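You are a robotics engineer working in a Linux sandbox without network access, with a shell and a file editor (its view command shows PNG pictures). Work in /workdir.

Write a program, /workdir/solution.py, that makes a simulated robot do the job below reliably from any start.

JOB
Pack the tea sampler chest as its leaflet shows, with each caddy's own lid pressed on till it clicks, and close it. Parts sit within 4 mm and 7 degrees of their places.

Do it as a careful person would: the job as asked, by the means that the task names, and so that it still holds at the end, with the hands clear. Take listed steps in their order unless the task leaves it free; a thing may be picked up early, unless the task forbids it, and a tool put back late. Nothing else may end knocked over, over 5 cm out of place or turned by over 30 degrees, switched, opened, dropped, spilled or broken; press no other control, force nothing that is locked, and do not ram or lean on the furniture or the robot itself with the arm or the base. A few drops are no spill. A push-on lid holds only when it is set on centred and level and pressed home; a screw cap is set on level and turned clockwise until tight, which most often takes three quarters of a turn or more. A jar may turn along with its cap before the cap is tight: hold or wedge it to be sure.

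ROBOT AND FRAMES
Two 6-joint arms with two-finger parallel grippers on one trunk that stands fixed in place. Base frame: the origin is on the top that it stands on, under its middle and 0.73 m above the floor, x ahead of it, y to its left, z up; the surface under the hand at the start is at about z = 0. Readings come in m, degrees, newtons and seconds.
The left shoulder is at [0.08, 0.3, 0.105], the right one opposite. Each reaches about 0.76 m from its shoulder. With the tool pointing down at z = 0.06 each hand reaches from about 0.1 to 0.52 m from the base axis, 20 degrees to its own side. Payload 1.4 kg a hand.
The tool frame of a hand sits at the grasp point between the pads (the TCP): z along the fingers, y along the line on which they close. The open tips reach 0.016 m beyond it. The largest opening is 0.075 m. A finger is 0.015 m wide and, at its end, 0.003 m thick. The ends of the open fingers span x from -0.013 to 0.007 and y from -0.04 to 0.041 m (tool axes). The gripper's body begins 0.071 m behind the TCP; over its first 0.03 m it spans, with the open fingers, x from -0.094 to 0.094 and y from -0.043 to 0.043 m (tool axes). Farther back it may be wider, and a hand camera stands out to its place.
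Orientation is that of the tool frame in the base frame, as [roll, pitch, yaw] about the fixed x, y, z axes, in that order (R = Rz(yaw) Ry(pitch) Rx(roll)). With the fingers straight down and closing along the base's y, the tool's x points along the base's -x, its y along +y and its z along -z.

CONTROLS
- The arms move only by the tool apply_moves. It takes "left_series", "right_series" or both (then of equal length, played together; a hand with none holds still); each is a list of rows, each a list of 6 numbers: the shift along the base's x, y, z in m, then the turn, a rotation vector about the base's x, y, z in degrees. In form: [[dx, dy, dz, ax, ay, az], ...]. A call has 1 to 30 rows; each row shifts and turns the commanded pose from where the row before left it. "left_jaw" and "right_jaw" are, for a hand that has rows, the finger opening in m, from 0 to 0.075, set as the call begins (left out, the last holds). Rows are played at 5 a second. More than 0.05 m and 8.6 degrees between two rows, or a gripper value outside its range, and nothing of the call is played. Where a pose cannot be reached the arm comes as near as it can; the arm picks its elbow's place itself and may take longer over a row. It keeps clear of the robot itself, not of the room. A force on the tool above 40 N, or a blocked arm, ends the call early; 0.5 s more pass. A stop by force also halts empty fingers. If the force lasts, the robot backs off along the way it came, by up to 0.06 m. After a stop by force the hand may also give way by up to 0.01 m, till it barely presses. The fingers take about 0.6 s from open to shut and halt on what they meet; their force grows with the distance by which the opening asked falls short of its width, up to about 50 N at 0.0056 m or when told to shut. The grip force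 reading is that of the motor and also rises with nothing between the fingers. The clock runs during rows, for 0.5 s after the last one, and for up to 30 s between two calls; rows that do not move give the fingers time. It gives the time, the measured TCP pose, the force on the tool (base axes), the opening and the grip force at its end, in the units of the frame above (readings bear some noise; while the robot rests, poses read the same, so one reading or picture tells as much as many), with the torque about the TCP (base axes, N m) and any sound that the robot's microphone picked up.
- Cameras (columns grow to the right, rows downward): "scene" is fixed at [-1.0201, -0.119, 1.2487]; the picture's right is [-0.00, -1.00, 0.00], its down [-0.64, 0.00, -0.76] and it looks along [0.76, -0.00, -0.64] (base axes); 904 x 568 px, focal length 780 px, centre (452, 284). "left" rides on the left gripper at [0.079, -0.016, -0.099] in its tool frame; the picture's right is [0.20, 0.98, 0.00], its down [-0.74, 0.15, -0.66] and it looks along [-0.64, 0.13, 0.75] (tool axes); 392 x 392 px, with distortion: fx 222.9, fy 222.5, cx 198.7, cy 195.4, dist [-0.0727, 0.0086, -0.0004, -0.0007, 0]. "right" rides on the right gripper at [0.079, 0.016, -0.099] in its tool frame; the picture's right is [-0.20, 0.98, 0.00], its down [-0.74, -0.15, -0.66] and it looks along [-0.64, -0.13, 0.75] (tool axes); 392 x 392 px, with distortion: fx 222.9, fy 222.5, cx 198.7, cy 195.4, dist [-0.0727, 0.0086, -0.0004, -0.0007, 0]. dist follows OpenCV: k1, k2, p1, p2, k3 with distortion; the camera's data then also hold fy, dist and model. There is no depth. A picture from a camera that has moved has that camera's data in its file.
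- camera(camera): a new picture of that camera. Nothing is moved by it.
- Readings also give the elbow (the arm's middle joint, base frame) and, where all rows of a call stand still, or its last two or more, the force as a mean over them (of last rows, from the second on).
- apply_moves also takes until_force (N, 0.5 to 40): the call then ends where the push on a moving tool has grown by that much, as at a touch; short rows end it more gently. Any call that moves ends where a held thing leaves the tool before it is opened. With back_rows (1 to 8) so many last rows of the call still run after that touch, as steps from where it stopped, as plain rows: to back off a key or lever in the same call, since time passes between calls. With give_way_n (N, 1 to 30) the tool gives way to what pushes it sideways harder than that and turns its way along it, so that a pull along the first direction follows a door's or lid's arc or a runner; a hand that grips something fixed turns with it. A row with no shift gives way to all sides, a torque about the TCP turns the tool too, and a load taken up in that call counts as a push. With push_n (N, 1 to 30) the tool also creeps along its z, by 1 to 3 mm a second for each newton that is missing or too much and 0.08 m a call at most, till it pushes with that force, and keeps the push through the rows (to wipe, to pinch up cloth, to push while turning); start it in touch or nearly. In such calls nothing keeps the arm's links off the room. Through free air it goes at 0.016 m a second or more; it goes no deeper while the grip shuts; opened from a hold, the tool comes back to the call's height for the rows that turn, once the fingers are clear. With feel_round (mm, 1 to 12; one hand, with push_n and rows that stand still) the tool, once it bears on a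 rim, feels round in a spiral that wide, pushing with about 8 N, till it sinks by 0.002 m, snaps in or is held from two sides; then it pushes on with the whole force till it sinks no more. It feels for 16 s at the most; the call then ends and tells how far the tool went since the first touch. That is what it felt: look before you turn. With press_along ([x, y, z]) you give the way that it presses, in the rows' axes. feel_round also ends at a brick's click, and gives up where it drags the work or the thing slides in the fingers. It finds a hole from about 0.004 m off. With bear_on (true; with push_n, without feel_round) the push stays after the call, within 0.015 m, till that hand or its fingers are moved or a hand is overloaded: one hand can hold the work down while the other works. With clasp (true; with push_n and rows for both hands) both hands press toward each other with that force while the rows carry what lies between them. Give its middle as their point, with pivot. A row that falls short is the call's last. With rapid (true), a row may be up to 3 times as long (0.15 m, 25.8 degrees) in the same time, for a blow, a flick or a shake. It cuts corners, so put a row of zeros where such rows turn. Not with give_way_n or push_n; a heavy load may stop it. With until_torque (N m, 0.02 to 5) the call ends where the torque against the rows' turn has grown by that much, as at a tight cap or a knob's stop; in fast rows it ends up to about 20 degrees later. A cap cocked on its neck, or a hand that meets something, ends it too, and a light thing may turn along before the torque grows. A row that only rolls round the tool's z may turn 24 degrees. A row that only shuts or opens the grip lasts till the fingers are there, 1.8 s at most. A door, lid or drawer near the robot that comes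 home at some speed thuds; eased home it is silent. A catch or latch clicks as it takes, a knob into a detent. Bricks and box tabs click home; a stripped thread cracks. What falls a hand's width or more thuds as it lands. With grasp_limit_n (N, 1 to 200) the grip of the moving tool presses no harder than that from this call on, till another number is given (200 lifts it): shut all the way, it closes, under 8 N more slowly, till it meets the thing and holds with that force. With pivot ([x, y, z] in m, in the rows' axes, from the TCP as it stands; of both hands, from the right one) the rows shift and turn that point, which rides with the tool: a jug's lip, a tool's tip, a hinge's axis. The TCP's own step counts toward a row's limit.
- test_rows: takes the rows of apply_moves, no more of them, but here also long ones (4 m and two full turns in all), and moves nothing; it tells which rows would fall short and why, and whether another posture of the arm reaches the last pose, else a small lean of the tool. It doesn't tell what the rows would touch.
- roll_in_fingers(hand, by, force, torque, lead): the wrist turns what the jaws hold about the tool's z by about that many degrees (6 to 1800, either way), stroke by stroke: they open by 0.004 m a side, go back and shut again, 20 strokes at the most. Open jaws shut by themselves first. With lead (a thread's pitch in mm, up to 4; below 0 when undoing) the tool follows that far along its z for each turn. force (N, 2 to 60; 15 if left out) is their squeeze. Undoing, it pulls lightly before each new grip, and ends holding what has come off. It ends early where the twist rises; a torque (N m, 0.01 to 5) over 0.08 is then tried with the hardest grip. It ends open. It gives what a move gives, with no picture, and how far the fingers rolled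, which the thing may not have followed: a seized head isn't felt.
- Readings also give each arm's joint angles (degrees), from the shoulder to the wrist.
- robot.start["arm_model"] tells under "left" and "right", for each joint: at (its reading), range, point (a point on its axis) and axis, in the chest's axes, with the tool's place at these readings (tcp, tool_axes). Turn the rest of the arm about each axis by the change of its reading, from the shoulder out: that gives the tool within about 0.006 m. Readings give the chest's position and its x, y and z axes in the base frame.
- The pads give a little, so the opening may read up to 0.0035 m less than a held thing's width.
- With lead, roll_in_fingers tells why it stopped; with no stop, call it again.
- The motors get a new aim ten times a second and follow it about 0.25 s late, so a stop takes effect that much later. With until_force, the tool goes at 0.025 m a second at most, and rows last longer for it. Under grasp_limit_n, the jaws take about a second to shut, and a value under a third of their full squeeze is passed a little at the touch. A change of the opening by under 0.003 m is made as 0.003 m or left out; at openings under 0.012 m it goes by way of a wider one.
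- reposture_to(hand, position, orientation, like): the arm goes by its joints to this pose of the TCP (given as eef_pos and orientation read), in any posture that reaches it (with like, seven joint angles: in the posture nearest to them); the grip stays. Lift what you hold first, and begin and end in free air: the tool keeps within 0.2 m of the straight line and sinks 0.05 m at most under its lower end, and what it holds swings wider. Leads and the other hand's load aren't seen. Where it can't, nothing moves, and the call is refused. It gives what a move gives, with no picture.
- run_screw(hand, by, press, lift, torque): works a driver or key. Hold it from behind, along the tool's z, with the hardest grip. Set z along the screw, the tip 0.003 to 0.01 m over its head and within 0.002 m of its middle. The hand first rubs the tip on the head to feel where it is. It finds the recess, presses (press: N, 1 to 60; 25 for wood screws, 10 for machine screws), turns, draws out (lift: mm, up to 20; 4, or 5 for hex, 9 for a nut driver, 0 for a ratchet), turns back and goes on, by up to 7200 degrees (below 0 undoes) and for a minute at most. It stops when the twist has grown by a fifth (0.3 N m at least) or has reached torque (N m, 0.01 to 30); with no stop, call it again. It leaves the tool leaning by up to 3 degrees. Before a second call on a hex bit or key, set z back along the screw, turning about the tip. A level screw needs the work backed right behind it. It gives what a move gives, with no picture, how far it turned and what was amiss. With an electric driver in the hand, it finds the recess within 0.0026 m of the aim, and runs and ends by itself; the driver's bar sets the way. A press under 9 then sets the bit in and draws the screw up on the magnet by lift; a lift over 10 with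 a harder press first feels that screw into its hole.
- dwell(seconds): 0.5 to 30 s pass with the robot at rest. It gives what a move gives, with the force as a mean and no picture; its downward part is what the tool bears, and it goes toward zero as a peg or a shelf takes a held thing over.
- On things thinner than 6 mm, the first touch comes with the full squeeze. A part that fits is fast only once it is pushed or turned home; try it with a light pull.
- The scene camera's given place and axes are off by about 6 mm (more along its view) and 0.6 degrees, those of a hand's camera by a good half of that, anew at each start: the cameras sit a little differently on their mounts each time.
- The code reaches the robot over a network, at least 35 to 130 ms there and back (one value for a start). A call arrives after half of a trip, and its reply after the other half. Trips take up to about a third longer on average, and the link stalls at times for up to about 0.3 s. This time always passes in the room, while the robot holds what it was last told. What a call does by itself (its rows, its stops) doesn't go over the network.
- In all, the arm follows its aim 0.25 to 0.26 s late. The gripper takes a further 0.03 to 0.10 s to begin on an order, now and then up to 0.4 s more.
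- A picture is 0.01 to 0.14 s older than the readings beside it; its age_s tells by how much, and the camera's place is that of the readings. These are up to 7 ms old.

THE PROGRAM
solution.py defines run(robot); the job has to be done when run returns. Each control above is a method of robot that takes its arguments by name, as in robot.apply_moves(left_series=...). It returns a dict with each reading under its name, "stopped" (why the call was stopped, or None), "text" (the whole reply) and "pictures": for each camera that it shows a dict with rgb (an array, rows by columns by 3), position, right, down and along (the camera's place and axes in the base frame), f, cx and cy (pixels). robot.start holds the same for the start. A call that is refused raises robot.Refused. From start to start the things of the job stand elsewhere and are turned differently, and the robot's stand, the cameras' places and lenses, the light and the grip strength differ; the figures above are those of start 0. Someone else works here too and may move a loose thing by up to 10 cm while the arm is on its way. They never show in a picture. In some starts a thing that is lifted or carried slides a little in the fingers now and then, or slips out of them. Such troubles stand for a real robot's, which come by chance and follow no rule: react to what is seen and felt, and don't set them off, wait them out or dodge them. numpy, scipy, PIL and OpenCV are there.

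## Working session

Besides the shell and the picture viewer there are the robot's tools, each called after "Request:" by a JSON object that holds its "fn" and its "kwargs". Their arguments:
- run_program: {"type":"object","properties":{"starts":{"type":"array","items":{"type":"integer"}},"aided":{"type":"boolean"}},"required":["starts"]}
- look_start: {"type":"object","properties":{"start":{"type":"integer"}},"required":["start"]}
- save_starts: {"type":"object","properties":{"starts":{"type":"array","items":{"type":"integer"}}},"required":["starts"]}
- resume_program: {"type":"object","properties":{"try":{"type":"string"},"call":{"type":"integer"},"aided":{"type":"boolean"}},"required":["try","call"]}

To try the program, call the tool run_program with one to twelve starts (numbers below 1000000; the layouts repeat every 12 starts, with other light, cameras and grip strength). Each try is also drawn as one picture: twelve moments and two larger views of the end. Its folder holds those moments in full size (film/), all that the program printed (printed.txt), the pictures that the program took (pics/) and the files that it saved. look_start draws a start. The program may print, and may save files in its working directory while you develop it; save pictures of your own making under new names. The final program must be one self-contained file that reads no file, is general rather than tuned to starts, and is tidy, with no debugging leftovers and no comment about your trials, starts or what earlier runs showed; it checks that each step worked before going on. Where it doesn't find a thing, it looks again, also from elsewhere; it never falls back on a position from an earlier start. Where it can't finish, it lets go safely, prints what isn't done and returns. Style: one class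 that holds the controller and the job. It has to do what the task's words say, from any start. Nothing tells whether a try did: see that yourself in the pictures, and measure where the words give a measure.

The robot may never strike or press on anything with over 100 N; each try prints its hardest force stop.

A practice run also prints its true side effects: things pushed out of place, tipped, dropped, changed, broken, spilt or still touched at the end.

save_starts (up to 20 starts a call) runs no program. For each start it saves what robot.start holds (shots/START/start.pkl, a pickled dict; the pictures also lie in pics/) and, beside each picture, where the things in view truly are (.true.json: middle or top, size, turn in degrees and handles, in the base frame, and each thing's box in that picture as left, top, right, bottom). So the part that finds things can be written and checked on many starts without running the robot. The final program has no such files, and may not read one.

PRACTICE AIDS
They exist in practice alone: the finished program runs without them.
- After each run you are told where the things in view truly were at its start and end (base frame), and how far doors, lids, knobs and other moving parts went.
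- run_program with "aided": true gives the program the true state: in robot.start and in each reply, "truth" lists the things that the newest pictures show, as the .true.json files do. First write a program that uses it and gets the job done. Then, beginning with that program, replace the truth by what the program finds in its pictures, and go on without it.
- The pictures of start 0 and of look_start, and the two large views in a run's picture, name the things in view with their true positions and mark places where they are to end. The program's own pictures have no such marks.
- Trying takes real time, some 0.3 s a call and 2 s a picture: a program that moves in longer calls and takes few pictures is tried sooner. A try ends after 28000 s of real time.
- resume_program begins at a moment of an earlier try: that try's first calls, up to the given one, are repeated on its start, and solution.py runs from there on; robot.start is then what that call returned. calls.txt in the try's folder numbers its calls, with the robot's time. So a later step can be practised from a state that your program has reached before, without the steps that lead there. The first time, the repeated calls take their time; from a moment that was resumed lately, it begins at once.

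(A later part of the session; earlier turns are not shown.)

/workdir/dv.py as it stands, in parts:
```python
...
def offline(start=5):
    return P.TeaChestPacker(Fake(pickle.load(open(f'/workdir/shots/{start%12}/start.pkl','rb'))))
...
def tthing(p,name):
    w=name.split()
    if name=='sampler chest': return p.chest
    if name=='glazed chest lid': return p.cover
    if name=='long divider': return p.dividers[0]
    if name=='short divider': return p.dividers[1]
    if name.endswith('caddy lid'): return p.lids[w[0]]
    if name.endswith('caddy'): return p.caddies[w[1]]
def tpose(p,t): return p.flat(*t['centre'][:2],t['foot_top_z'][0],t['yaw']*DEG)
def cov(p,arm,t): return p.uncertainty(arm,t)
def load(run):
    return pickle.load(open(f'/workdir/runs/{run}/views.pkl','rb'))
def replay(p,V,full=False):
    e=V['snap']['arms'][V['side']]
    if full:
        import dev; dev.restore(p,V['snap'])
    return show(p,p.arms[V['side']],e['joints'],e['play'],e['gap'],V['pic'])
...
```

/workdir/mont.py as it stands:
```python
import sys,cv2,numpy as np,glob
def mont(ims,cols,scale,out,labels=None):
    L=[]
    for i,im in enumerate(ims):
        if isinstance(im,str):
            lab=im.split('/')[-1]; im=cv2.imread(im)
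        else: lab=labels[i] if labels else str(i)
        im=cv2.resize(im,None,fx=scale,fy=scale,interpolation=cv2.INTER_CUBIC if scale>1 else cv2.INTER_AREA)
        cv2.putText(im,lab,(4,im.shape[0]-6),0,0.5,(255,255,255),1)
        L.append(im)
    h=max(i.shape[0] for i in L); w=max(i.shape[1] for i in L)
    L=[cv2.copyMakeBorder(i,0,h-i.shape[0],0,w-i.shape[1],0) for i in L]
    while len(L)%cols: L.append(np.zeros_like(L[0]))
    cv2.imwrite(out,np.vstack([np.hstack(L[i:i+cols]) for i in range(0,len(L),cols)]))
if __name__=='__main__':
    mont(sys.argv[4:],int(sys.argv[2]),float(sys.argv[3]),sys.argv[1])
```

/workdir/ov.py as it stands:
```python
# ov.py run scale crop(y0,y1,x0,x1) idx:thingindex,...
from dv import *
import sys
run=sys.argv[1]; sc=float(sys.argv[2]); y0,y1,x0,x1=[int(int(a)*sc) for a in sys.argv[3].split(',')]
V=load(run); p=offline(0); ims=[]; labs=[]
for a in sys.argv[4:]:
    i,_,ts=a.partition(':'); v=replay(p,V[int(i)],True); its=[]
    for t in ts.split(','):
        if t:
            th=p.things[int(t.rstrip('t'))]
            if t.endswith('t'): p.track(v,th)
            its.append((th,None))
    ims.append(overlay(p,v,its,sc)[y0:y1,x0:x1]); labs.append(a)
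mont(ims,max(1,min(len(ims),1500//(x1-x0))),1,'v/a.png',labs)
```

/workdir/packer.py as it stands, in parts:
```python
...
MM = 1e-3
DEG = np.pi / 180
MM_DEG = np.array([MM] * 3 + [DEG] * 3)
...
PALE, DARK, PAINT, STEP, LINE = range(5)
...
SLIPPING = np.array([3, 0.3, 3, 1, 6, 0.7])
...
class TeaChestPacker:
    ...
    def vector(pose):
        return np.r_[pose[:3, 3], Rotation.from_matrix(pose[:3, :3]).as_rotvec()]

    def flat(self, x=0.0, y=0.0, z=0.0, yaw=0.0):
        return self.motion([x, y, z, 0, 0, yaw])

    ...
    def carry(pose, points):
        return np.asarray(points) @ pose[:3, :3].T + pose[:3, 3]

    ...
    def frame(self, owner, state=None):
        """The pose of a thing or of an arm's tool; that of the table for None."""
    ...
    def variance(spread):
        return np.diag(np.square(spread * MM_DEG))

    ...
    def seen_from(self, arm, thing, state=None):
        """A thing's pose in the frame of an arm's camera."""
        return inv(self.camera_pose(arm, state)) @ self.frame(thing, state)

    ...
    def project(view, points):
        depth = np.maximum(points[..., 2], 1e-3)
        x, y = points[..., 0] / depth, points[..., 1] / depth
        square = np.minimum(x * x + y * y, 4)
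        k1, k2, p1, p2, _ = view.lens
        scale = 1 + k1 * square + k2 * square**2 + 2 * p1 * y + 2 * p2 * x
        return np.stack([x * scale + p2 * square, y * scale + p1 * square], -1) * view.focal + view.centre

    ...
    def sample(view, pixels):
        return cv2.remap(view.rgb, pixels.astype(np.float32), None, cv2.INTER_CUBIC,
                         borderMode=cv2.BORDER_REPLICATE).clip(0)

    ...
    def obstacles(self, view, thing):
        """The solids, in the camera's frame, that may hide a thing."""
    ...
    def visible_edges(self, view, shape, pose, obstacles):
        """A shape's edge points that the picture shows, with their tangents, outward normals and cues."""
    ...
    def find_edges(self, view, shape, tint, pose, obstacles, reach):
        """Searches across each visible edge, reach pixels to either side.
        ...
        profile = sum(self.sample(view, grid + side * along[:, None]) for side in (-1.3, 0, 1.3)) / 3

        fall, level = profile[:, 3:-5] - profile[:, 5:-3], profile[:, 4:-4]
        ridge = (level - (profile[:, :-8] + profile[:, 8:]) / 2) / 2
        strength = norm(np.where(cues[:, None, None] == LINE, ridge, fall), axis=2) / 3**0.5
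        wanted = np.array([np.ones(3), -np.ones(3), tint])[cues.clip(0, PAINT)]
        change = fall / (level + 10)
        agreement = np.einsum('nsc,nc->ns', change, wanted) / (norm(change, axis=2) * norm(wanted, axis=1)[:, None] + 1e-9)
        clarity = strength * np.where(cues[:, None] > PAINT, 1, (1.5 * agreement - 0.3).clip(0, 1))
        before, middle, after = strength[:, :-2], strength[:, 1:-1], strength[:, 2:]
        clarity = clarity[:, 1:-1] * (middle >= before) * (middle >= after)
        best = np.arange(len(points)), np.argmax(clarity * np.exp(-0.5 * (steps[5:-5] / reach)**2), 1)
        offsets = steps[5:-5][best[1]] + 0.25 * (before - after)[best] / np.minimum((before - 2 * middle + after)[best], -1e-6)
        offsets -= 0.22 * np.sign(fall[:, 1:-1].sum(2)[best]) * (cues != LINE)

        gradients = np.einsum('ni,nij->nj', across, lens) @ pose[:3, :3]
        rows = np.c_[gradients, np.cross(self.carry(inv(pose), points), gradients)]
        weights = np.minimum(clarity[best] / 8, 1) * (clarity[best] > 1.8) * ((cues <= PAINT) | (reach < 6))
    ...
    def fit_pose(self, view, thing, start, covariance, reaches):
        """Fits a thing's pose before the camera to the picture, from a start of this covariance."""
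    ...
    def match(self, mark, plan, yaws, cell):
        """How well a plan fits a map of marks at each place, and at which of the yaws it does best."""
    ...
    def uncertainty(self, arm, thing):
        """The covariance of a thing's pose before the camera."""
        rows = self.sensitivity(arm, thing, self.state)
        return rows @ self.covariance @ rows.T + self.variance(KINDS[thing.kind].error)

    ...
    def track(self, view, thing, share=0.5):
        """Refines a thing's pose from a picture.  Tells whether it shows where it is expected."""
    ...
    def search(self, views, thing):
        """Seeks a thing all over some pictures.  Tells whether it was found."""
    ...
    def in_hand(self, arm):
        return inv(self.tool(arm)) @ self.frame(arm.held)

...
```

```bash
cd /workdir && cat > t40.py <<'E'
import re,glob,numpy as np
for f in sorted(glob.glob('runs/0[12][0-9]_*/dev.txt')):
    if f<'runs/019': continue
    held=None; out=[]; n=0
    for l in open(f):
        m=re.match(r'== took (.*?)\+* call',l)
        if m: held=m[1]; n+=1
        if 'LOST' in l: out.append('LOST '+str(held)); held=None
        if re.search(r'jaw [1-9]',l): held=None
        m=re.match(r'\s+v(\d+) track (.*) (True|False) n(\d+) s(\S+) e\S+ \[(.*)\]',l)
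        if m and m[2]==held:
            v=np.array(m[6].split(),float)
            if m[3]=='False' and held!='black lid' or abs(v[[0,2]]).max()>1.5 or abs(v[4])>2.5: out.append(f'{held} v{m[1]} {m[3][0]} {v}')
    print(f[5:16],n,'; '.join(out))
E
python t40.py; tail -40 runs/021_start39/dev.txt | cut -c1-130 | head -24; grep -n -A14 'took black lid' runs/021_start37/dev.txt | cut -c1-130
```

```text
019_start24 6 
019_start25 8 
019_start26 11 
019_start27 15 long divider v19 T [-0.6  0.   2.1 -0.1 -1.7  0.4]; long divider v20 T [ 0.2 -0.4 -3.1  0.1  2.1 -0.3]; yellow caddy v38 T [ 4.3  0.  -1.7  0.1 -2.3  0.1]
020_start28 16 yellow caddy v35 F [ 0. -0.  0.  0.  0. -0.]; blue caddy v45 T [ 1.4  0.  -2.4 -0.  -1.5 -0. ]; blue caddy v46 T [ 2.2 -0.2  0.4 -0.3 -4.5 -0.2]
020_start29 16 yellow caddy v33 T [ 2.9 -0.1 -0.4  0.  -2.4 -0.4]; red caddy v47 T [ 7.6  0.  -4.4 -0.  -4.8  0.2]; red caddy v48 T [ 0.7 -0.1 -1.7  0.2 -1.2 -0.2]; red caddy v50 T [-5.6  0.4  3.8  0.2  3.4  0.1]; chest lid v99 T [-0.2  0.  -2.6 -0.   0.  -0.1]
020_start30 4 
020_start31 16 
020_start32 9 yellow caddy v35 T [ 4.   0.2 -2.2  0.5 -1.9 -0. ]; blue caddy v54 F [-0. -0.  0.  0.  0. -0.]; green caddy v62 F [ 0.  0.  0.  0. -0. -0.]; green caddy v63 F [ 0. -0.  0.  0.  0. -0.]
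020_start36 9 purple caddy v59 T [ 3.1 -0.2 -0.2 -0.  -1.1  0. ]
021_start33 19 LOST long divider; long divider v23 F [ 0. -0.  0.  0.  0.  0.]; chest lid v101 F [ 0.  0.  0. -0. -0. -0.]
021_start34 16 yellow caddy v38 T [ 4.5  0.  -1.6  0.3 -2.4 -0.1]
021_start35 19 short divider v33 T [ 1.5  0.1 -0.9  0.  -3.3 -0.1]; short divider v35 T [ 2.3 -0.1 -1.8  0.  -4.9  0.1]; yellow caddy v45 T [ 2.2  0.2 -0.6  0.2 -0.8  0.1]; purple caddy v55 T [ 0.8  0.2 -2.4  0.1 -1.   0. ]; purple caddy v56 T [ 6.7 -0.2 -4.9  0.3 -4.6  0.1]; LOST None; red caddy v77 T [ 1.8  0.1 -2.5 -0.  -1.4  0.1]; LOST green lid
021_start37 17 LOST yellow caddy; yellow caddy v36 T [ 4.5 -0.2 -2.   0.1 -2.4 -0. ]; blue caddy v52 T [-1.7  0.2  0.6  0.1  0.7  0.1]
021_start38 18 long divider v22 T [-0.4 -0.2 -3.9  0.1 -1.2  0.2]; yellow caddy v36 T [ 3.9  0.1 -1.5  0.3 -2.4  0. ]; LOST None; LOST red caddy; LOST None; LOST None
021_start39 5 LOST None; yellow caddy v43 T [ 4.1  0.  -2.4  0.3 -2.  -0.2]
021_start42 18 black caddy v35 T [ 1.8 -0.1 -1.8 -0.  -1.4 -0. ]; yellow caddy v40 T [ 4.   0.3 -1.4  0.3 -2.7  0.3]; red caddy v51 T [-2.7  0.2 -2.9 -0.2 -1.9  0.6]; red caddy v52 T [ 4.8 -0.  -2.2  0.1 -2.3  0.1]; purple caddy v57 T [ 2.5 -0.2 -0.1 -0.1 -0.9 -0.1]; purple caddy v58 F [ 0. -0.  0. -0. -0. -0.]; yellow lid v75 T [-3.2 -0.  -0.9 -0.  -0.1  0. ]; LOST chest lid
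021_start44 4 short divider v26 T [ 1.3 -0.1 -1.7 -0.  -3.3 -0. ]; LOST None; LOST yellow caddy
   v42 track yellow caddy True n113 s0.89 e433 [-0.4  0.1 -0.  -0.   0.  -0.1]
   #138 jaw 0 -> 43.5 33.5
== took yellow caddy call 139 t 271 real 630 {'camera': 54, 'apply_moves': 464, 'dwell': 2}
   v43 track yellow caddy True n84 s0.72 e239 [ 4.1  0.  -2.4  0.3 -2.  -0.2]
   v43 track chest True n441 s0.81 e1625 [ 0.1 -0.5  0.1 -0.4  0.5 -0.4]
   #142 to [ 0.  0. 40.] -> [-1.1 -1.2 37.4 -0.5  0.4  0.2] F [ 0.4  0.1 -0.4]
   v44 track yellow caddy True n78 s0.67 e152 [ 0.1 -0.  -0.1  0.1 -0.1 -0.1]
   v44 track chest True n378 s0.70 e1351 [-0.9 -0.5 -0.1 -0.1 -0.1  0.1]
   #144 to [ 0.  0. 24.] -> [-0.8  1.9 30.3  0.9 -0.1 -0.1] F [ 2.3 -0.4  3.5]
   v45 track yellow caddy True n81 s0.69 e210 [ 0.1 -0.1 -0.2 -0.   0.1 -0.2]
   v45 track chest True n421 s0.80 e1458 [ 0.   0.1  0.2 -0.1  0.   0. ]
   #148 to [ 0.  0. 40.] -> [ 0.2 -0.3 39.5 -0.2 -0.1 -0. ] F [0.4 0.3 0.7]
   v46 track yellow caddy True n83 s0.72 e209 [-0.   0.   0.1  0.1 -0.1  0. ]
   v46 track chest True n365 s0.70 e1220 [-0.   0.1 -0.2  0.  -0.   0.1]
   #150 to [ 0.  0. 24.] -> [-1.3  1.7 30.2  0.7 -0.2  0.1] F [ 1.4 -0.4  3.7]
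   v47 track yellow caddy True n81 s0.68 e207 [ 0.1 -0.1 -0.1 -0.1  0.  -0.1]
   v47 track chest True n402 s0.77 e1349 [ 0.1 -0.4 -0.1 -0.1  0.  -0. ]
   #154 to [ 0.  0. 40.] -> [-0.   0.1 40.  -0.2  0.  -0. ] F [ 0.9 -0.6  1. ]
   v48 track yellow caddy True n83 s0.72 e218 [-0.1  0.   0.1  0.  -0.   0. ]
   v48 track chest True n349 s0.64 e1101 [-0.3 -0.  -0.  -0.   0.   0.1]
   #156 to [ 0.  0. 24.] -> [-1.4  2.  30.2  0.8 -0.2  0.1] F [ 1.3 -0.1  3.4]
   v49 track yellow caddy True n84 s0.72 e235 [-0.1 -0.  -0.  -0.1  0.1 -0.1]
   v49 track chest True n406 s0.78 e1362 [-0.2 -0.6  0.1 -0.2  0.  -0.1]
   #160 to [ 0.  0. 40.] -> [ 0.2 -0.7 39.3 -0.1  0.1  0.4] F [-0.4 -0.1  0.7]
326:== took black lid call 344 t 636 real 1297 {'camera': 105, 'apply_moves': 1067, 'dwell': 3}
327-   v92 track black lid True n45 s0.65 e86 [-0.6 -0.1  0.1  0.   0.1  0. ]
328-   v92 track chest True n224 s0.54 e670 [-0.   0.2  0.5  0.2 -0.1 -0. ]
329-   v92 track black caddy False n22 s0.42 e-3 [ 0.  0.  0. -0.  0. -0.]
330-   #347 to [ 0.  0. 13.] -> [-0.8 -0.1 13.8  0.   0.1 -0.2] F [ 2.4 -0.5  1.5]
331-   v93 track black lid True n40 s0.56 e32 [-0.  -0.   0.   0.   0.1  0. ]
332-   v93 track chest True n210 s0.62 e638 [-0.4 -0.1  0.3 -0.   0.1 -0.1]
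333-   v93 track black caddy False n18 s0.64 e56 [ 0.  0. -0.  0. -0.  0.]
334-   #349 to [0. 0. 4.] -> [-0.9  0.4  6.7 -0.2 -0.2  0. ] F [ 1.9 -0.2  1. ]
335-   #350 to [ 0.  0. -1.] -> [-0.8  0.1  5.6 -0.2 -0.2  0.2] F [ 1.9  0.9 10.5]
336-   v94 track black lid True n41 s0.59 e59 [-0.4 -0.   0.3 -0.   0.6  0. ]
337-   v94 track chest True n261 s0.74 e992 [ 0.2 -0.2 -0.   0.1 -0.1 -0. ]
338-   v94 track black caddy False n24 s0.46 e10 [ 0.  0.  0.  0. -0. -0.]
339-   #354 to [ 0.  0. 13.] -> [ 0.1  0.1 14.5 -0.  -0.   0.1] F [ 0.5  1.2 -0.7]
340-   v95 track black lid True n49 s0.74 e120 [ 0.5 -0.  -0.4  0.  -0.4  0. ]
```

```bash
cd /workdir && python ov.py 021_start39 2.6 170,392,90,310 43: 43:5 43:5t && python - <<'E'
from dv import *
V=load('021_start39'); p=offline(0)
for i in (43,44,45):
    v=replay(p,V[i],True); T={t['name']:t for t in V[i]['truth']}
    y=T['small yellow caddy']; c=T['sampler chest']; print(y['centre'],y['yaw'],y['tilt'],y['foot_top_z'],c['centre'],c['yaw'])
    E=p.frame(p.caddies['yellow']); C=p.frame(p.chest)
    print(' est',p.carry(inv(C)@E,[0,0,.0277])*1e3,'true',p.carry(inv(tpose(p,c)),y['centre'])*1e3, 'tilt',np.arccos(E[2,2])/DEG)
E
```

```text
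[0.324, -0.256, 0.1] -124.0 1 [0.072, 0.128] [0.31, -0.278, 0.02] -34.0
 est [ 0.2 25.3 99.8] true [ -0.7  26.1 100. ] tilt 0.6558856928800655
[0.322, -0.255, 0.074] -124.0 3 [0.045, 0.103] [0.31, -0.278, 0.02] -34.0
 est [-0.9 24.6 71.1] true [-2.9 25.8 74. ] tilt 1.1267597590796774
[0.322, -0.254, 0.101] -124.0 2 [0.072, 0.13] [0.31, -0.278, 0.02] -34.0
 est [ 0.1 25.8 98.2] true [ -3.5  26.6 101. ] tilt 0.3639749937952095
```

View /workdir/v/a.png

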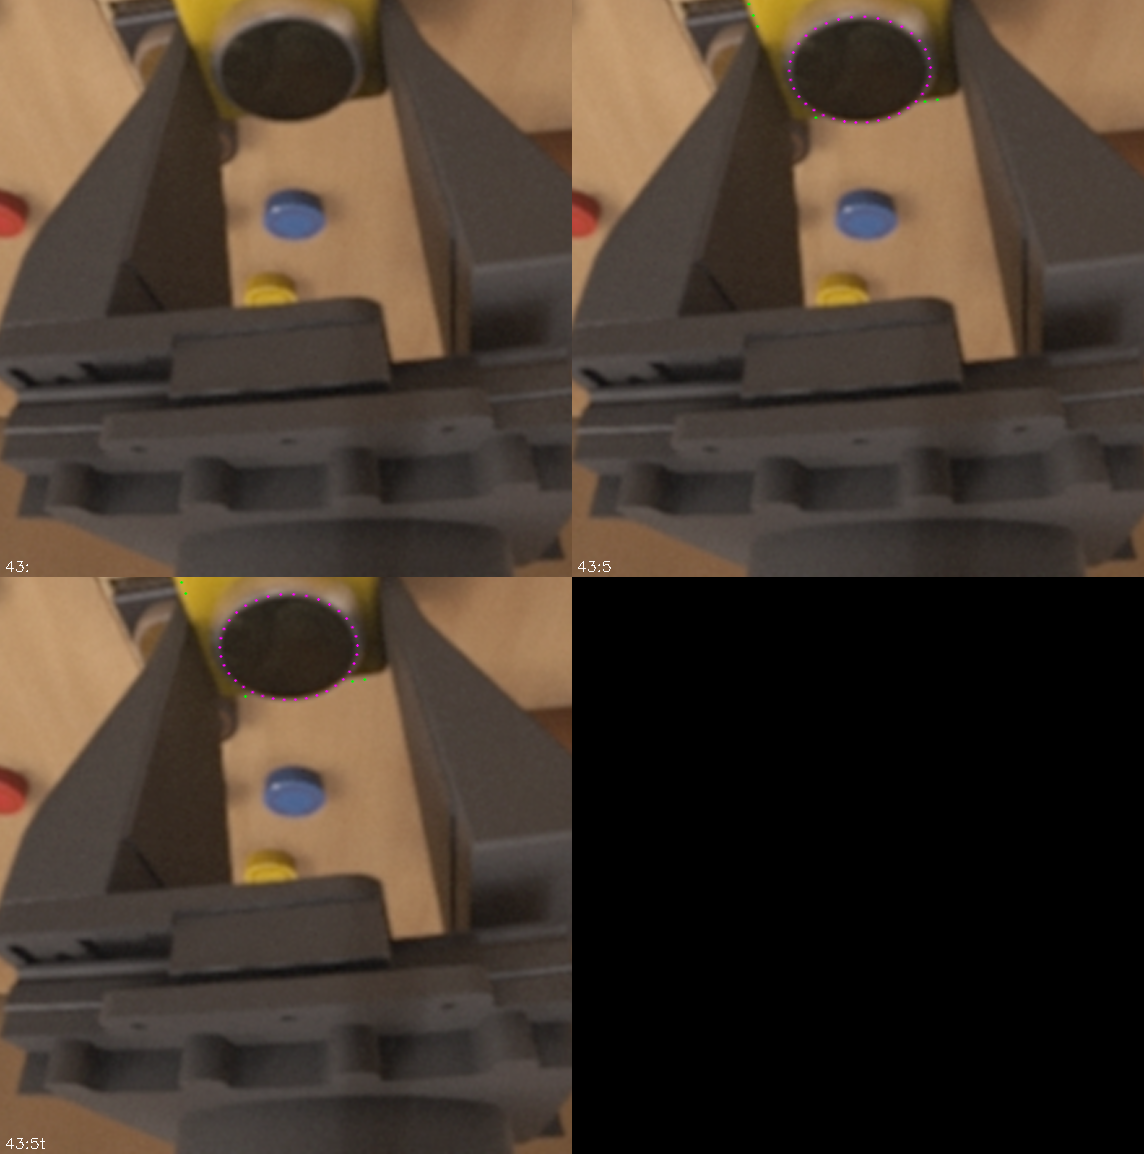

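```bash
cd /workdir && python ov.py 021_start39 3 90,230,120,260 43: 43:5 43:5t && python - <<'E'
from dv import *
V=load('021_start39'); p=offline(0)
for i in (43,45):
    v=replay(p,V[i],True); t=p.caddies['yellow']; print('in hand',p.vector(p.in_hand(p.right))/MM_DEG)
    st=p.seen_from(v.arm,t); cov=p.uncertainty(v.arm,t)+p.variance(SLIPPING)
    for r in ((3,2,2),(10,7,5,3,2,2)):
        f=p.fit_pose(v,t,st,cov,r); print(f.matched,round(f.share,2),round(f.evidence),p.vector(inv(st)@f.pose)/MM_DEG)
E
```

```text
in hand [ -0.7   0.   48.9   0.  179.7  -0. ]
73 0.57 152 [-0.5 -0.1 -0.1 -0.1  0.8  0.3]
84 0.72 239 [ 4.2  0.  -2.6  0.5 -2.  -0.4]
in hand [ -5.   -0.   51.3  -0.5 177.7  -0.6]
81 0.69 210 [ 0.1 -0.2 -0.2 -0.   0.1 -0.4]
81 0.69 212 [ 0.1 -0.2 -0.2 -0.1  0.  -0.4]
```

View /workdir/v/a.png

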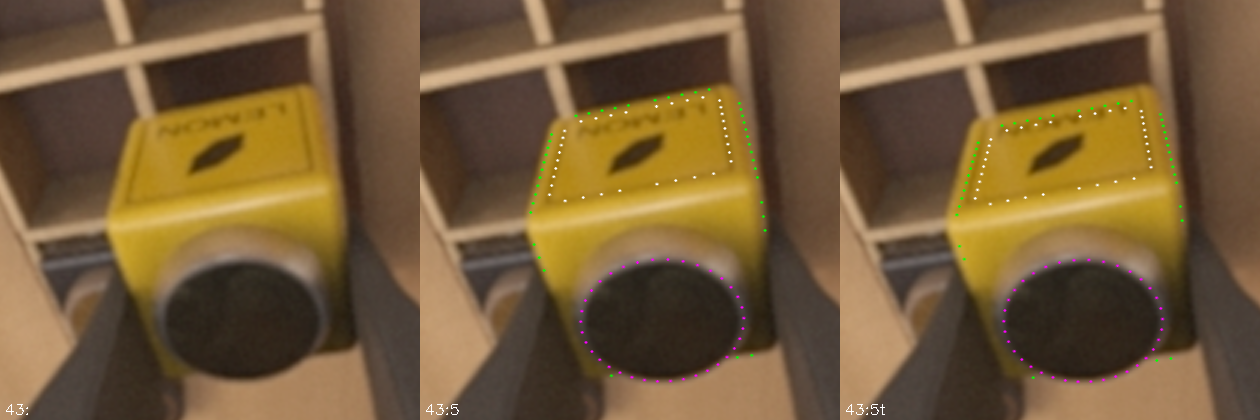

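```bash
cd /workdir && cat > t41.py <<'E'
# evaluate tracking on recorded views: held things and seated caddies
from dv import *
import sys,glob,os
def cache():
    out=[]
    for f in sorted(glob.glob('runs/0[12][0-9]_*/views.pkl')):
        if f<'runs/019': continue
        V=pickle.load(open(f,'rb'))
        for i,v in enumerate(V):
            h=v['snap']['arms'][v['side']]['held']
            if h is not None and v['truth']: out.append((f[5:16],i,v))
    return out
p=offline(0); kind=sys.argv[1]; rows=[]
for run,i,V in cache():
    h=V['snap']['arms'][V['side']]['held']; t=p.things[h]
    if t.kind!=kind or V['side']!='right': continue
    v=replay(p,V,True); T=V['truth']
    def tr(th):
        c=[x for x in T if tthing(p,x['name']) is not None and tthing(p,x['name']).name==th.name]
        return min(c,key=lambda x:norm(x['centre'][:2]-p.frame(th)[:2,3])) if c else None
    if tr(t) is None or tr(p.chest) is None: continue
    mid={'caddy':.0277,'lid':.0068,'divider':.017,'cover':.033}[kind]
    p.track(v,p.chest)
    def err():
        G=p.frame(p.chest)@inv(tpose(p,tr(p.chest))); G=p.flat(*(p.frame(p.chest)[:2,3]-tr(p.chest)['centre'][:2]))
        return p.carry(inv(p.frame(t)),p.carry(G,tr(t)['centre']))*1e3-[0,0,mid*1e3]
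    e0=err(); b=p.in_hand(p.right); ok=p.track(v,t); d=p.vector(inv(b)@p.in_hand(p.right))/MM_DEG; e1=err()
    rows.append((run,i,t.name,ok,e0,e1,d))
    if not ok or abs(e1).max()>2.2 or abs(d[[0,2]]).max()>1.5: print(run[-7:],i,t.name[:6],'TF'[not ok],'before',e0.round(1),'after',e1.round(1),'d',d[[0,2,4]].round(1))
print(len(rows),'fails',sum(not r[3] for r in rows),'rms',np.sqrt(np.mean([r[5]**2 for r in rows],0)))
E
python - <<'E'
s=open('packer.py').read()
a="""        clarity = strength * np.where(cues[:, None] > PAINT, 1, (1.5 * agreement - 0.3).clip(0, 1))
"""
b=a+"""        lasting = (profile[:, :-8] - profile[:, 8:]) * fall
        clarity *= np.where(cues[:, None] == PAINT, (lasting.sum(2) / (3 * strength**2 + 1e-9)).clip(0, 1), 1)
"""
assert a in s
open('packer.py','w').write(s.replace(a,b))
E
python t41.py caddy
```

```text
start25 33 yellow T before [0.3 0.7 0. ] after [-2.4  0.7  1.3] d [ 4.  -1.1 -2.6]
start25 53 purple F before [-1.1  0.3 -0.7] after [-1.1  0.3 -0.7] d [0. 0. 0.]
start26 48 green  F before [-0.2  0.1  0.7] after [-0.2  0.1  0.7] d [0. 0. 0.]
start27 37 yellow T before [-0.6 -0.3  0.4] after [-3.3 -0.3  1.3] d [ 3.  -0.7 -1. ]
start27 38 yellow T before [ 0.3 -0.6  0.2] after [-2.8 -0.5  2.1] d [ 4.2 -1.7 -2.3]
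start28 35 yellow F before [-0.8  0.2 -0. ] after [-0.8  0.2 -0. ] d [ 0.  0. -0.]
start28 45 blue c T before [ 0.7 -0.5 -4.5] after [ 0.2 -0.6 -4.4] d [ 0.6 -0.1 -0.4]
start29 42 purple T before [-1.  -0.8 -1.7] after [-5.9 -0.5  3.2] d [ 6.9 -4.3 -3.7]
start29 47 red ca F before [-0.8  1.2 -3.8] after [-0.8  1.2 -3.8] d [0. 0. 0.]
start29 48 red ca T before [-5.8  1.1  1.2] after [-5.   1.1  1.6] d [ 0.4 -0.2 -2.2]
start29 49 red ca T before [-3.8  2.2  2.1] after [-3.3  2.2  3. ] d [ 0.1 -0.8 -0.9]
start29 50 red ca T before [-3.   1.9  3.1] after [ 1.   1.6 -0.6] d [-5.6  3.8  3.3]
start32 36 yellow T before [-3.2 -0.1  2.8] after [-3.2 -0.1  2.9] d [ 0.  -0.  -0.1]
start32 54 blue c F before [ 0.5  0.4 -1.1] after [ 0.5  0.4 -1.1] d [-0.  0.  0.]
start36 46 black  T before [-0.2 -0.1 -0.4] after [-2.4  0.3  0.2] d [ 3.1 -0.4 -1.9]
start36 59 purple T before [-0.6 -1.  -0.9] after [-3.1 -0.8 -0.6] d [ 2.9 -0.1 -1. ]
start36 60 purple T before [-2.6 -0.3 -0.1] after [-2.9 -0.2  0.1] d [ 0.4 -0.2 -0.3]
start34 38 yellow T before [-0.   0.2 -0.3] after [-3.3  0.3  1.4] d [ 4.5 -1.6 -2.4]
start34 48 blue c T before [-0.1 -0.2  0.3] after [-3.7 -0.   2.8] d [ 4.8 -2.3 -2.1]
start34 53 purple F before [ 0.6 -0.5 -0.1] after [ 0.6 -0.5 -0.1] d [ 0.  0. -0.]
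start35 55 purple T before [ 0.3  0.2 -4.3] after [-0.1  0.1 -1.8] d [ 0.8 -2.2 -1. ]
start35 56 purple T before [-0.   0.7 -1.6] after [-4.2  1.1  3.8] d [ 6.7 -4.9 -4.6]
start37 35 yellow T before [ 0.1  0.7 -0.2] after [-3.3  1.   1.9] d [ 4.3 -1.9 -1.9]
start37 36 yellow T before [-0.5 -0.   0.2] after [-3.7  0.2  2.4] d [ 4.5 -2.  -2.4]
start37 52 blue c T before [-1.2 -0.5  0.3] after [ 0.2 -0.6 -0.3] d [-1.7  0.5  0.7]
start39 43 yellow T before [-0.3  0.1 -0.2] after [-3.5  0.3  2.4] d [ 4.2 -2.4 -2. ]
start39 44 yellow T before [-3.5  0.2  2.5] after [-3.5  0.2  2.6] d [ 0.1 -0.1 -0.1]
start39 45 yellow T before [-4.1  0.2  2.6] after [-4.2  0.3  2.8] d [ 0.1 -0.2  0.1]
start39 46 yellow T before [-4.1  0.7  2.3] after [-4.   0.7  2.3] d [-0.   0.1 -0.1]
start39 47 yellow T before [-4.3  0.4  2.1] after [-4.4  0.4  2.2] d [ 0.1 -0.1  0. ]
start39 48 yellow T before [-4.2  0.2  3.1] after [-4.1  0.2  3. ] d [-0.1  0.1 -0. ]
start39 49 yellow T before [-3.6 -0.   2.4] after [-3.6 -0.   2.4] d [-0.1 -0.   0.1]
start39 50 yellow T before [-3.6  0.5  2.7] after [-3.6  0.5  2.6] d [ 0.1  0.  -0.1]
start39 51 yellow T before [-3.8  0.6  2.2] after [-3.8  0.6  2.4] d [ 0.  -0.2  0.1]
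start39 52 yellow T before [-3.9  0.7  2.8] after [-3.8  0.6  2.7] d [ 0.   0.1 -0.1]
start39 53 yellow T before [-4.   0.4  2.3] after [-4.   0.4  2.3] d [-0. -0.  0.]
start39 54 yellow T before [-4.2  0.5  2.6] after [-4.2  0.5  2.5] d [-0.   0.1 -0.1]
start42 35 black  T before [ 0.1  0.6 -3.6] after [-0.9  0.6 -1.7] d [ 1.5 -1.6 -1.2]
start42 40 yellow T before [-0.3 -0.7 -0.8] after [-2.8 -0.8  0.2] d [ 3.1 -0.8 -1.3]
start42 41 yellow T before [-2.7 -0.6  1.2] after [-2.7 -0.7  1.2] d [-0.   0.  -0.1]
start42 50 red ca F before [ 0.6  1.1 -7.6] after [ 0.6  1.1 -7.6] d [-0.  0.  0.]
start42 51 red ca T before [ 0.1  0.3 -5.8] after [ 3.8 -0.2 -3. ] d [-2.9 -2.8 -1.8]
start42 52 red ca T before [ 4.1  0.5 -3.2] after [ 0.6  0.5 -1. ] d [ 4.5 -2.2 -2.1]
start42 58 purple F before [-1.9  1.5 -0.1] after [-1.9  1.5 -0.1] d [0. 0. 0.]
190 fails 8 rms [1.6 0.6 1.3]
```

```bash
cd /workdir && cat > t42.py <<'E'
from dv import *
import glob
p=offline(0); acc={}; tops={}
for f in sorted(glob.glob('runs/02[01]_*/views.pkl')):
    V=pickle.load(open(f,'rb')); last=None
    for i,e in enumerate(V):
        h=e['snap']['arms'][e['side']]['held']
        if h is not None and h!=last and e['side']=='right' and p.things[h].kind=='caddy':
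            v=replay(p,e,True); t=p.things[h]; M=p.seen_from(v.arm,t)
            Y,Z=np.meshgrid(np.arange(-28,28.01,.2),np.arange(56,-6.01,-.2))
            sx=np.sign(inv(M)[0,3])
            if abs(p.vector(p.in_hand(p.right))[4]/DEG)<176: last=h; continue
            acc.setdefault(t.colour,[]).append(p.sample(v,p.project(v,p.carry(M,np.dstack([Y*0+21.9*sx,Y*sx,Z])*MM))))
        last=h
ims=[]
for c,a in acc.items():
    m=np.median(a,0); im=(255*(m[:,:,::-1]/m.max())**.8).astype(np.uint8).copy()
    for y in(-21.9,21.9,-17.6,17.6):
        x=int(round((y+28)/.2)); im[::8,x]=(0,255,0)
    for z in(0,6,41,46.5):
        x=int(round((56-z)/.2)); im[x,::8]=(0,255,0)
    ims.append(im); g=m.mean(2)
    ys=np.arange(-28,28.01,.2); zs=np.arange(56,-6.01,-.2); py=g[(zs>28)&(zs<38)].mean(0); pz=g[:,(abs(ys)>11)&(abs(ys)<15)].mean(1)
    s=1 if c not in('black',) else -1
    ex=lambda pr,xs,a,b:(lambda k:xs[k][np.argmax(abs(pr-cv2.GaussianBlur(pr,(0,0),8).ravel())[k])])((xs>a)&(xs<b)).round(1)
    print(c,len(a),ex(py,ys,-20,-16),ex(py,ys,16,20),ex(pz,zs,3,8),ex(pz,zs,38,43))
mont(ims,6,.9,'v/a.png',list(acc))
E
python t42.py
```

```text
yellow 9 -17.6 19.6 3.6 40.8
black 9 -17.6 17.6 7.2 41.0
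purple 7 -17.6 17.6 3.2 42.8
red 7 -17.6 17.6 3.2 40.2
blue 6 -17.2 17.6 4.8 41.4
green 6 -17.6 17.8 3.2 40.0
```

View /workdir/v/a.png

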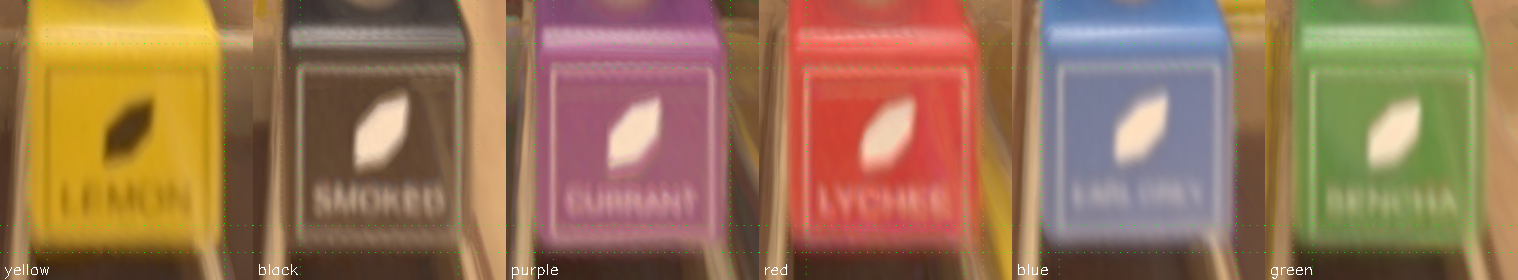

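```bash
cd /workdir && cat > t43.py <<'E'
from dv import *
import glob
p=offline(0); acc={}; offs={}
for f in sorted(glob.glob('runs/02[01]_*/views.pkl')):
    V=pickle.load(open(f,'rb')); last=None
    for i,e in enumerate(V):
        h=e['snap']['arms'][e['side']]['held']
        if h is not None and h!=last and e['side']=='right' and p.things[h].kind=='caddy':
            last=h
            v=replay(p,e,True); t=p.things[h]; M=p.seen_from(v.arm,t)
            c=[x for x in e['truth'] if x['name']=='small '+t.name]
            if not c: continue
            dz=(c[0]['centre'][2]-p.carry(p.frame(t),[0,0,.0277])[2])*1e3
            if abs(dz)>1.6: print(f[5:16],i,t.name,'slide',dz.round(1),'tilt',c[0]['tilt'],(np.arccos(p.frame(t)[2,2])/DEG).round(1)); continue
            Y,Z=np.meshgrid(np.arange(-14,14.01,.1),np.arange(40,12,-.1))
            acc.setdefault(t.colour,[]).append(p.sample(v,p.project(v,p.carry(M,np.dstack([Y*0+21.9,Y,Z])*MM))))
            ob=p.obstacles(v,t); pts,_,_,cu=p.visible_edges(v,t.shape,M,ob); o,r,w=p.find_edges(v,t.shape,t.tint,M,ob,3)
            q=p.carry(inv(M),pts)*1e3
            for a,c,oo,ww in zip(q,cu,o,w):
                k={LINE:'label',STEP:'mouth',PAINT:'out'}[c]
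                if c==STEP: k+=' +x' if a[0]>9 else ' -x' if a[0]<-9 else ' y'
                elif c==LINE: k+=' low' if a[2]<6.1 else ' top' if a[2]>40.9 else ' side'
                else: k+=' bottom' if a[2]<3 else ' top' if a[2]>43 else ' side+' if a[1]>0 else ' side-'
                offs.setdefault(k,{}).setdefault(t.colour,[]).append(oo if ww>0 else np.nan)
        last=h
for k in sorted(offs): print(k.ljust(11),'  '.join('%s %4.1f±%.1f %2.0f%%'%(c[:3],np.nanmedian(o),np.nanmedian(abs(o-np.nanmedian(o))),99*np.isfinite(o).mean()) for c,o in sorted(offs[k].items())))
m=np.mean([np.median(acc[c],0).mean(2) for c in('black','purple','green','blue','red')],0)
b=(m>(np.percentile(m,30)+m.max())/2).astype(np.uint8); n,l,st,_=cv2.connectedComponentsWithStats(b); b=(l==1+st[1:,4].argmax()).astype(np.uint8)
c=cv2.findContours(b,0,1)[0][0]; ap=cv2.approxPolyDP(c,5,True)[:,0]; print([(round(x*.1-14,1),round(40-y*.1,1)) for x,y in ap.tolist()])
E
python t43.py
```

```text
020_start28 45 blue caddy slide -4.6 tilt 3 0.5
020_start29 42 purple caddy slide -1.8 tilt 0 0.3
020_start29 47 red caddy slide -4.0 tilt 4 0.5
020_start32 62 green caddy slide -1.6 tilt 2 0.1
021_start35 55 purple caddy slide -4.3 tilt 3 0.3
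021_start42 35 black caddy slide -3.6 tilt 2 0.4
021_start42 50 red caddy slide -7.6 tilt 4 0.6
label low   bla -0.6±0.6 99%  blu  1.1±0.6 99%  gre  1.4±0.5 99%  pur  1.5±0.4 99%  red  1.5±0.5 99%  yel  0.9±0.5 99%
label side  bla  0.1±0.3 99%  blu -0.0±0.1 99%  gre  0.1±0.2 99%  pur  0.1±0.3 99%  red  0.1±0.4 99%  yel  0.1±0.3 99%
label top   bla -0.2±0.2 99%  blu  0.4±0.3 99%  gre -0.2±0.4 99%  pur  0.4±0.5 99%  red -0.4±0.6 99%  yel  0.2±0.4 99%
mouth +x    bla  0.2±0.2 99%  blu  0.5±0.4 97%  gre  0.0±0.4 99%  pur  0.3±0.3 99%  red -0.1±0.4 99%  yel  0.2±0.4 98%
mouth -x    bla -0.2±0.3 99%  blu -0.6±0.6 99%  gre  0.1±0.4 99%  pur -0.1±0.4 99%  red  0.0±0.6 99%  yel -0.4±0.3 99%
mouth y     bla  0.2±1.0 99%  blu -0.3±0.8 98%  gre -0.4±0.6 99%  pur -0.1±0.8 99%  red -0.5±0.7 99%  yel -0.6±0.5 99%
out bottom  bla -1.5±0.8 31%  blu -0.5±0.7 26%  gre -0.6±1.8 22%  pur -2.3±0.4 23%  red -0.9±1.3 36%  yel -0.2±1.2 21%
out side+   bla -0.0±0.5 99%  blu -0.2±0.2 93%  gre -0.7±0.4 92%  pur -0.1±0.5 70%  red  0.2±0.5 94%  yel  0.1±0.4 68%
out side-   bla  0.1±0.2 99%  blu  0.1±0.3 57%  gre  0.2±0.3 89%  pur  0.8±1.1 18%  red  0.5±0.4 70%  yel -2.2±0.6 74%
out top     bla -0.1±0.3 98%  blu  0.1±0.3 75%  gre  0.0±0.5 83%  pur -0.4±0.5 53%  red -0.2±0.4 75%  yel -0.2±0.4 61%
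[(13.1, 20.4), (6.4, 12.1), (14.0, 12.1), (14.0, 18.8)]
```

```bash
cd /workdir && python - <<'E'
s=open('t43.py').read()
s=s.replace("np.arange(-14,14.01,.1),np.arange(40,12,-.1)","np.arange(-10,10.01,.1),np.arange(39,15,-.1)").replace("x*.1-14","x*.1-10").replace("40-y*.1","39-y*.1").replace("for k in sorted(offs):","for k in []:").replace("print(f[5:16]","(f[5:16]")
s+="\ncv2.imwrite('v/a.png',np.hstack([np.median(acc[c],0)[:,:,::-1] for c in acc]+[np.dstack([b*255]*3)]).clip(0,255).astype(np.uint8))\n"
open('t43b.py','w').write(s)
E
python t43b.py
```

```text
[(10.0, 17.5), (8.1, 15.1), (10.0, 15.1)]
```

View /workdir/v/a.png

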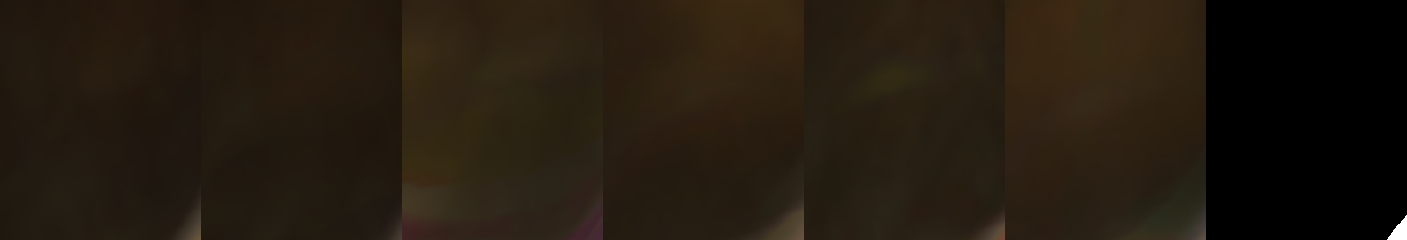

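```bash
cd /workdir && sed -i 's/np.dstack(\[Y\*0+21.9,Y,Z\])/np.dstack([Y*0-21.9,-Y,Z])/; s/\.astype(np.uint8))$/.astype(np.uint8)[::2,::2])/' t43b.py && python t43b.py
```

```text
[(5.5, 34.3), (0.0, 32.7), (-4.4, 27.8), (-5.2, 23.8), (-4.7, 20.2), (0.8, 21.1), (4.9, 25.9), (6.1, 31.1)]
```

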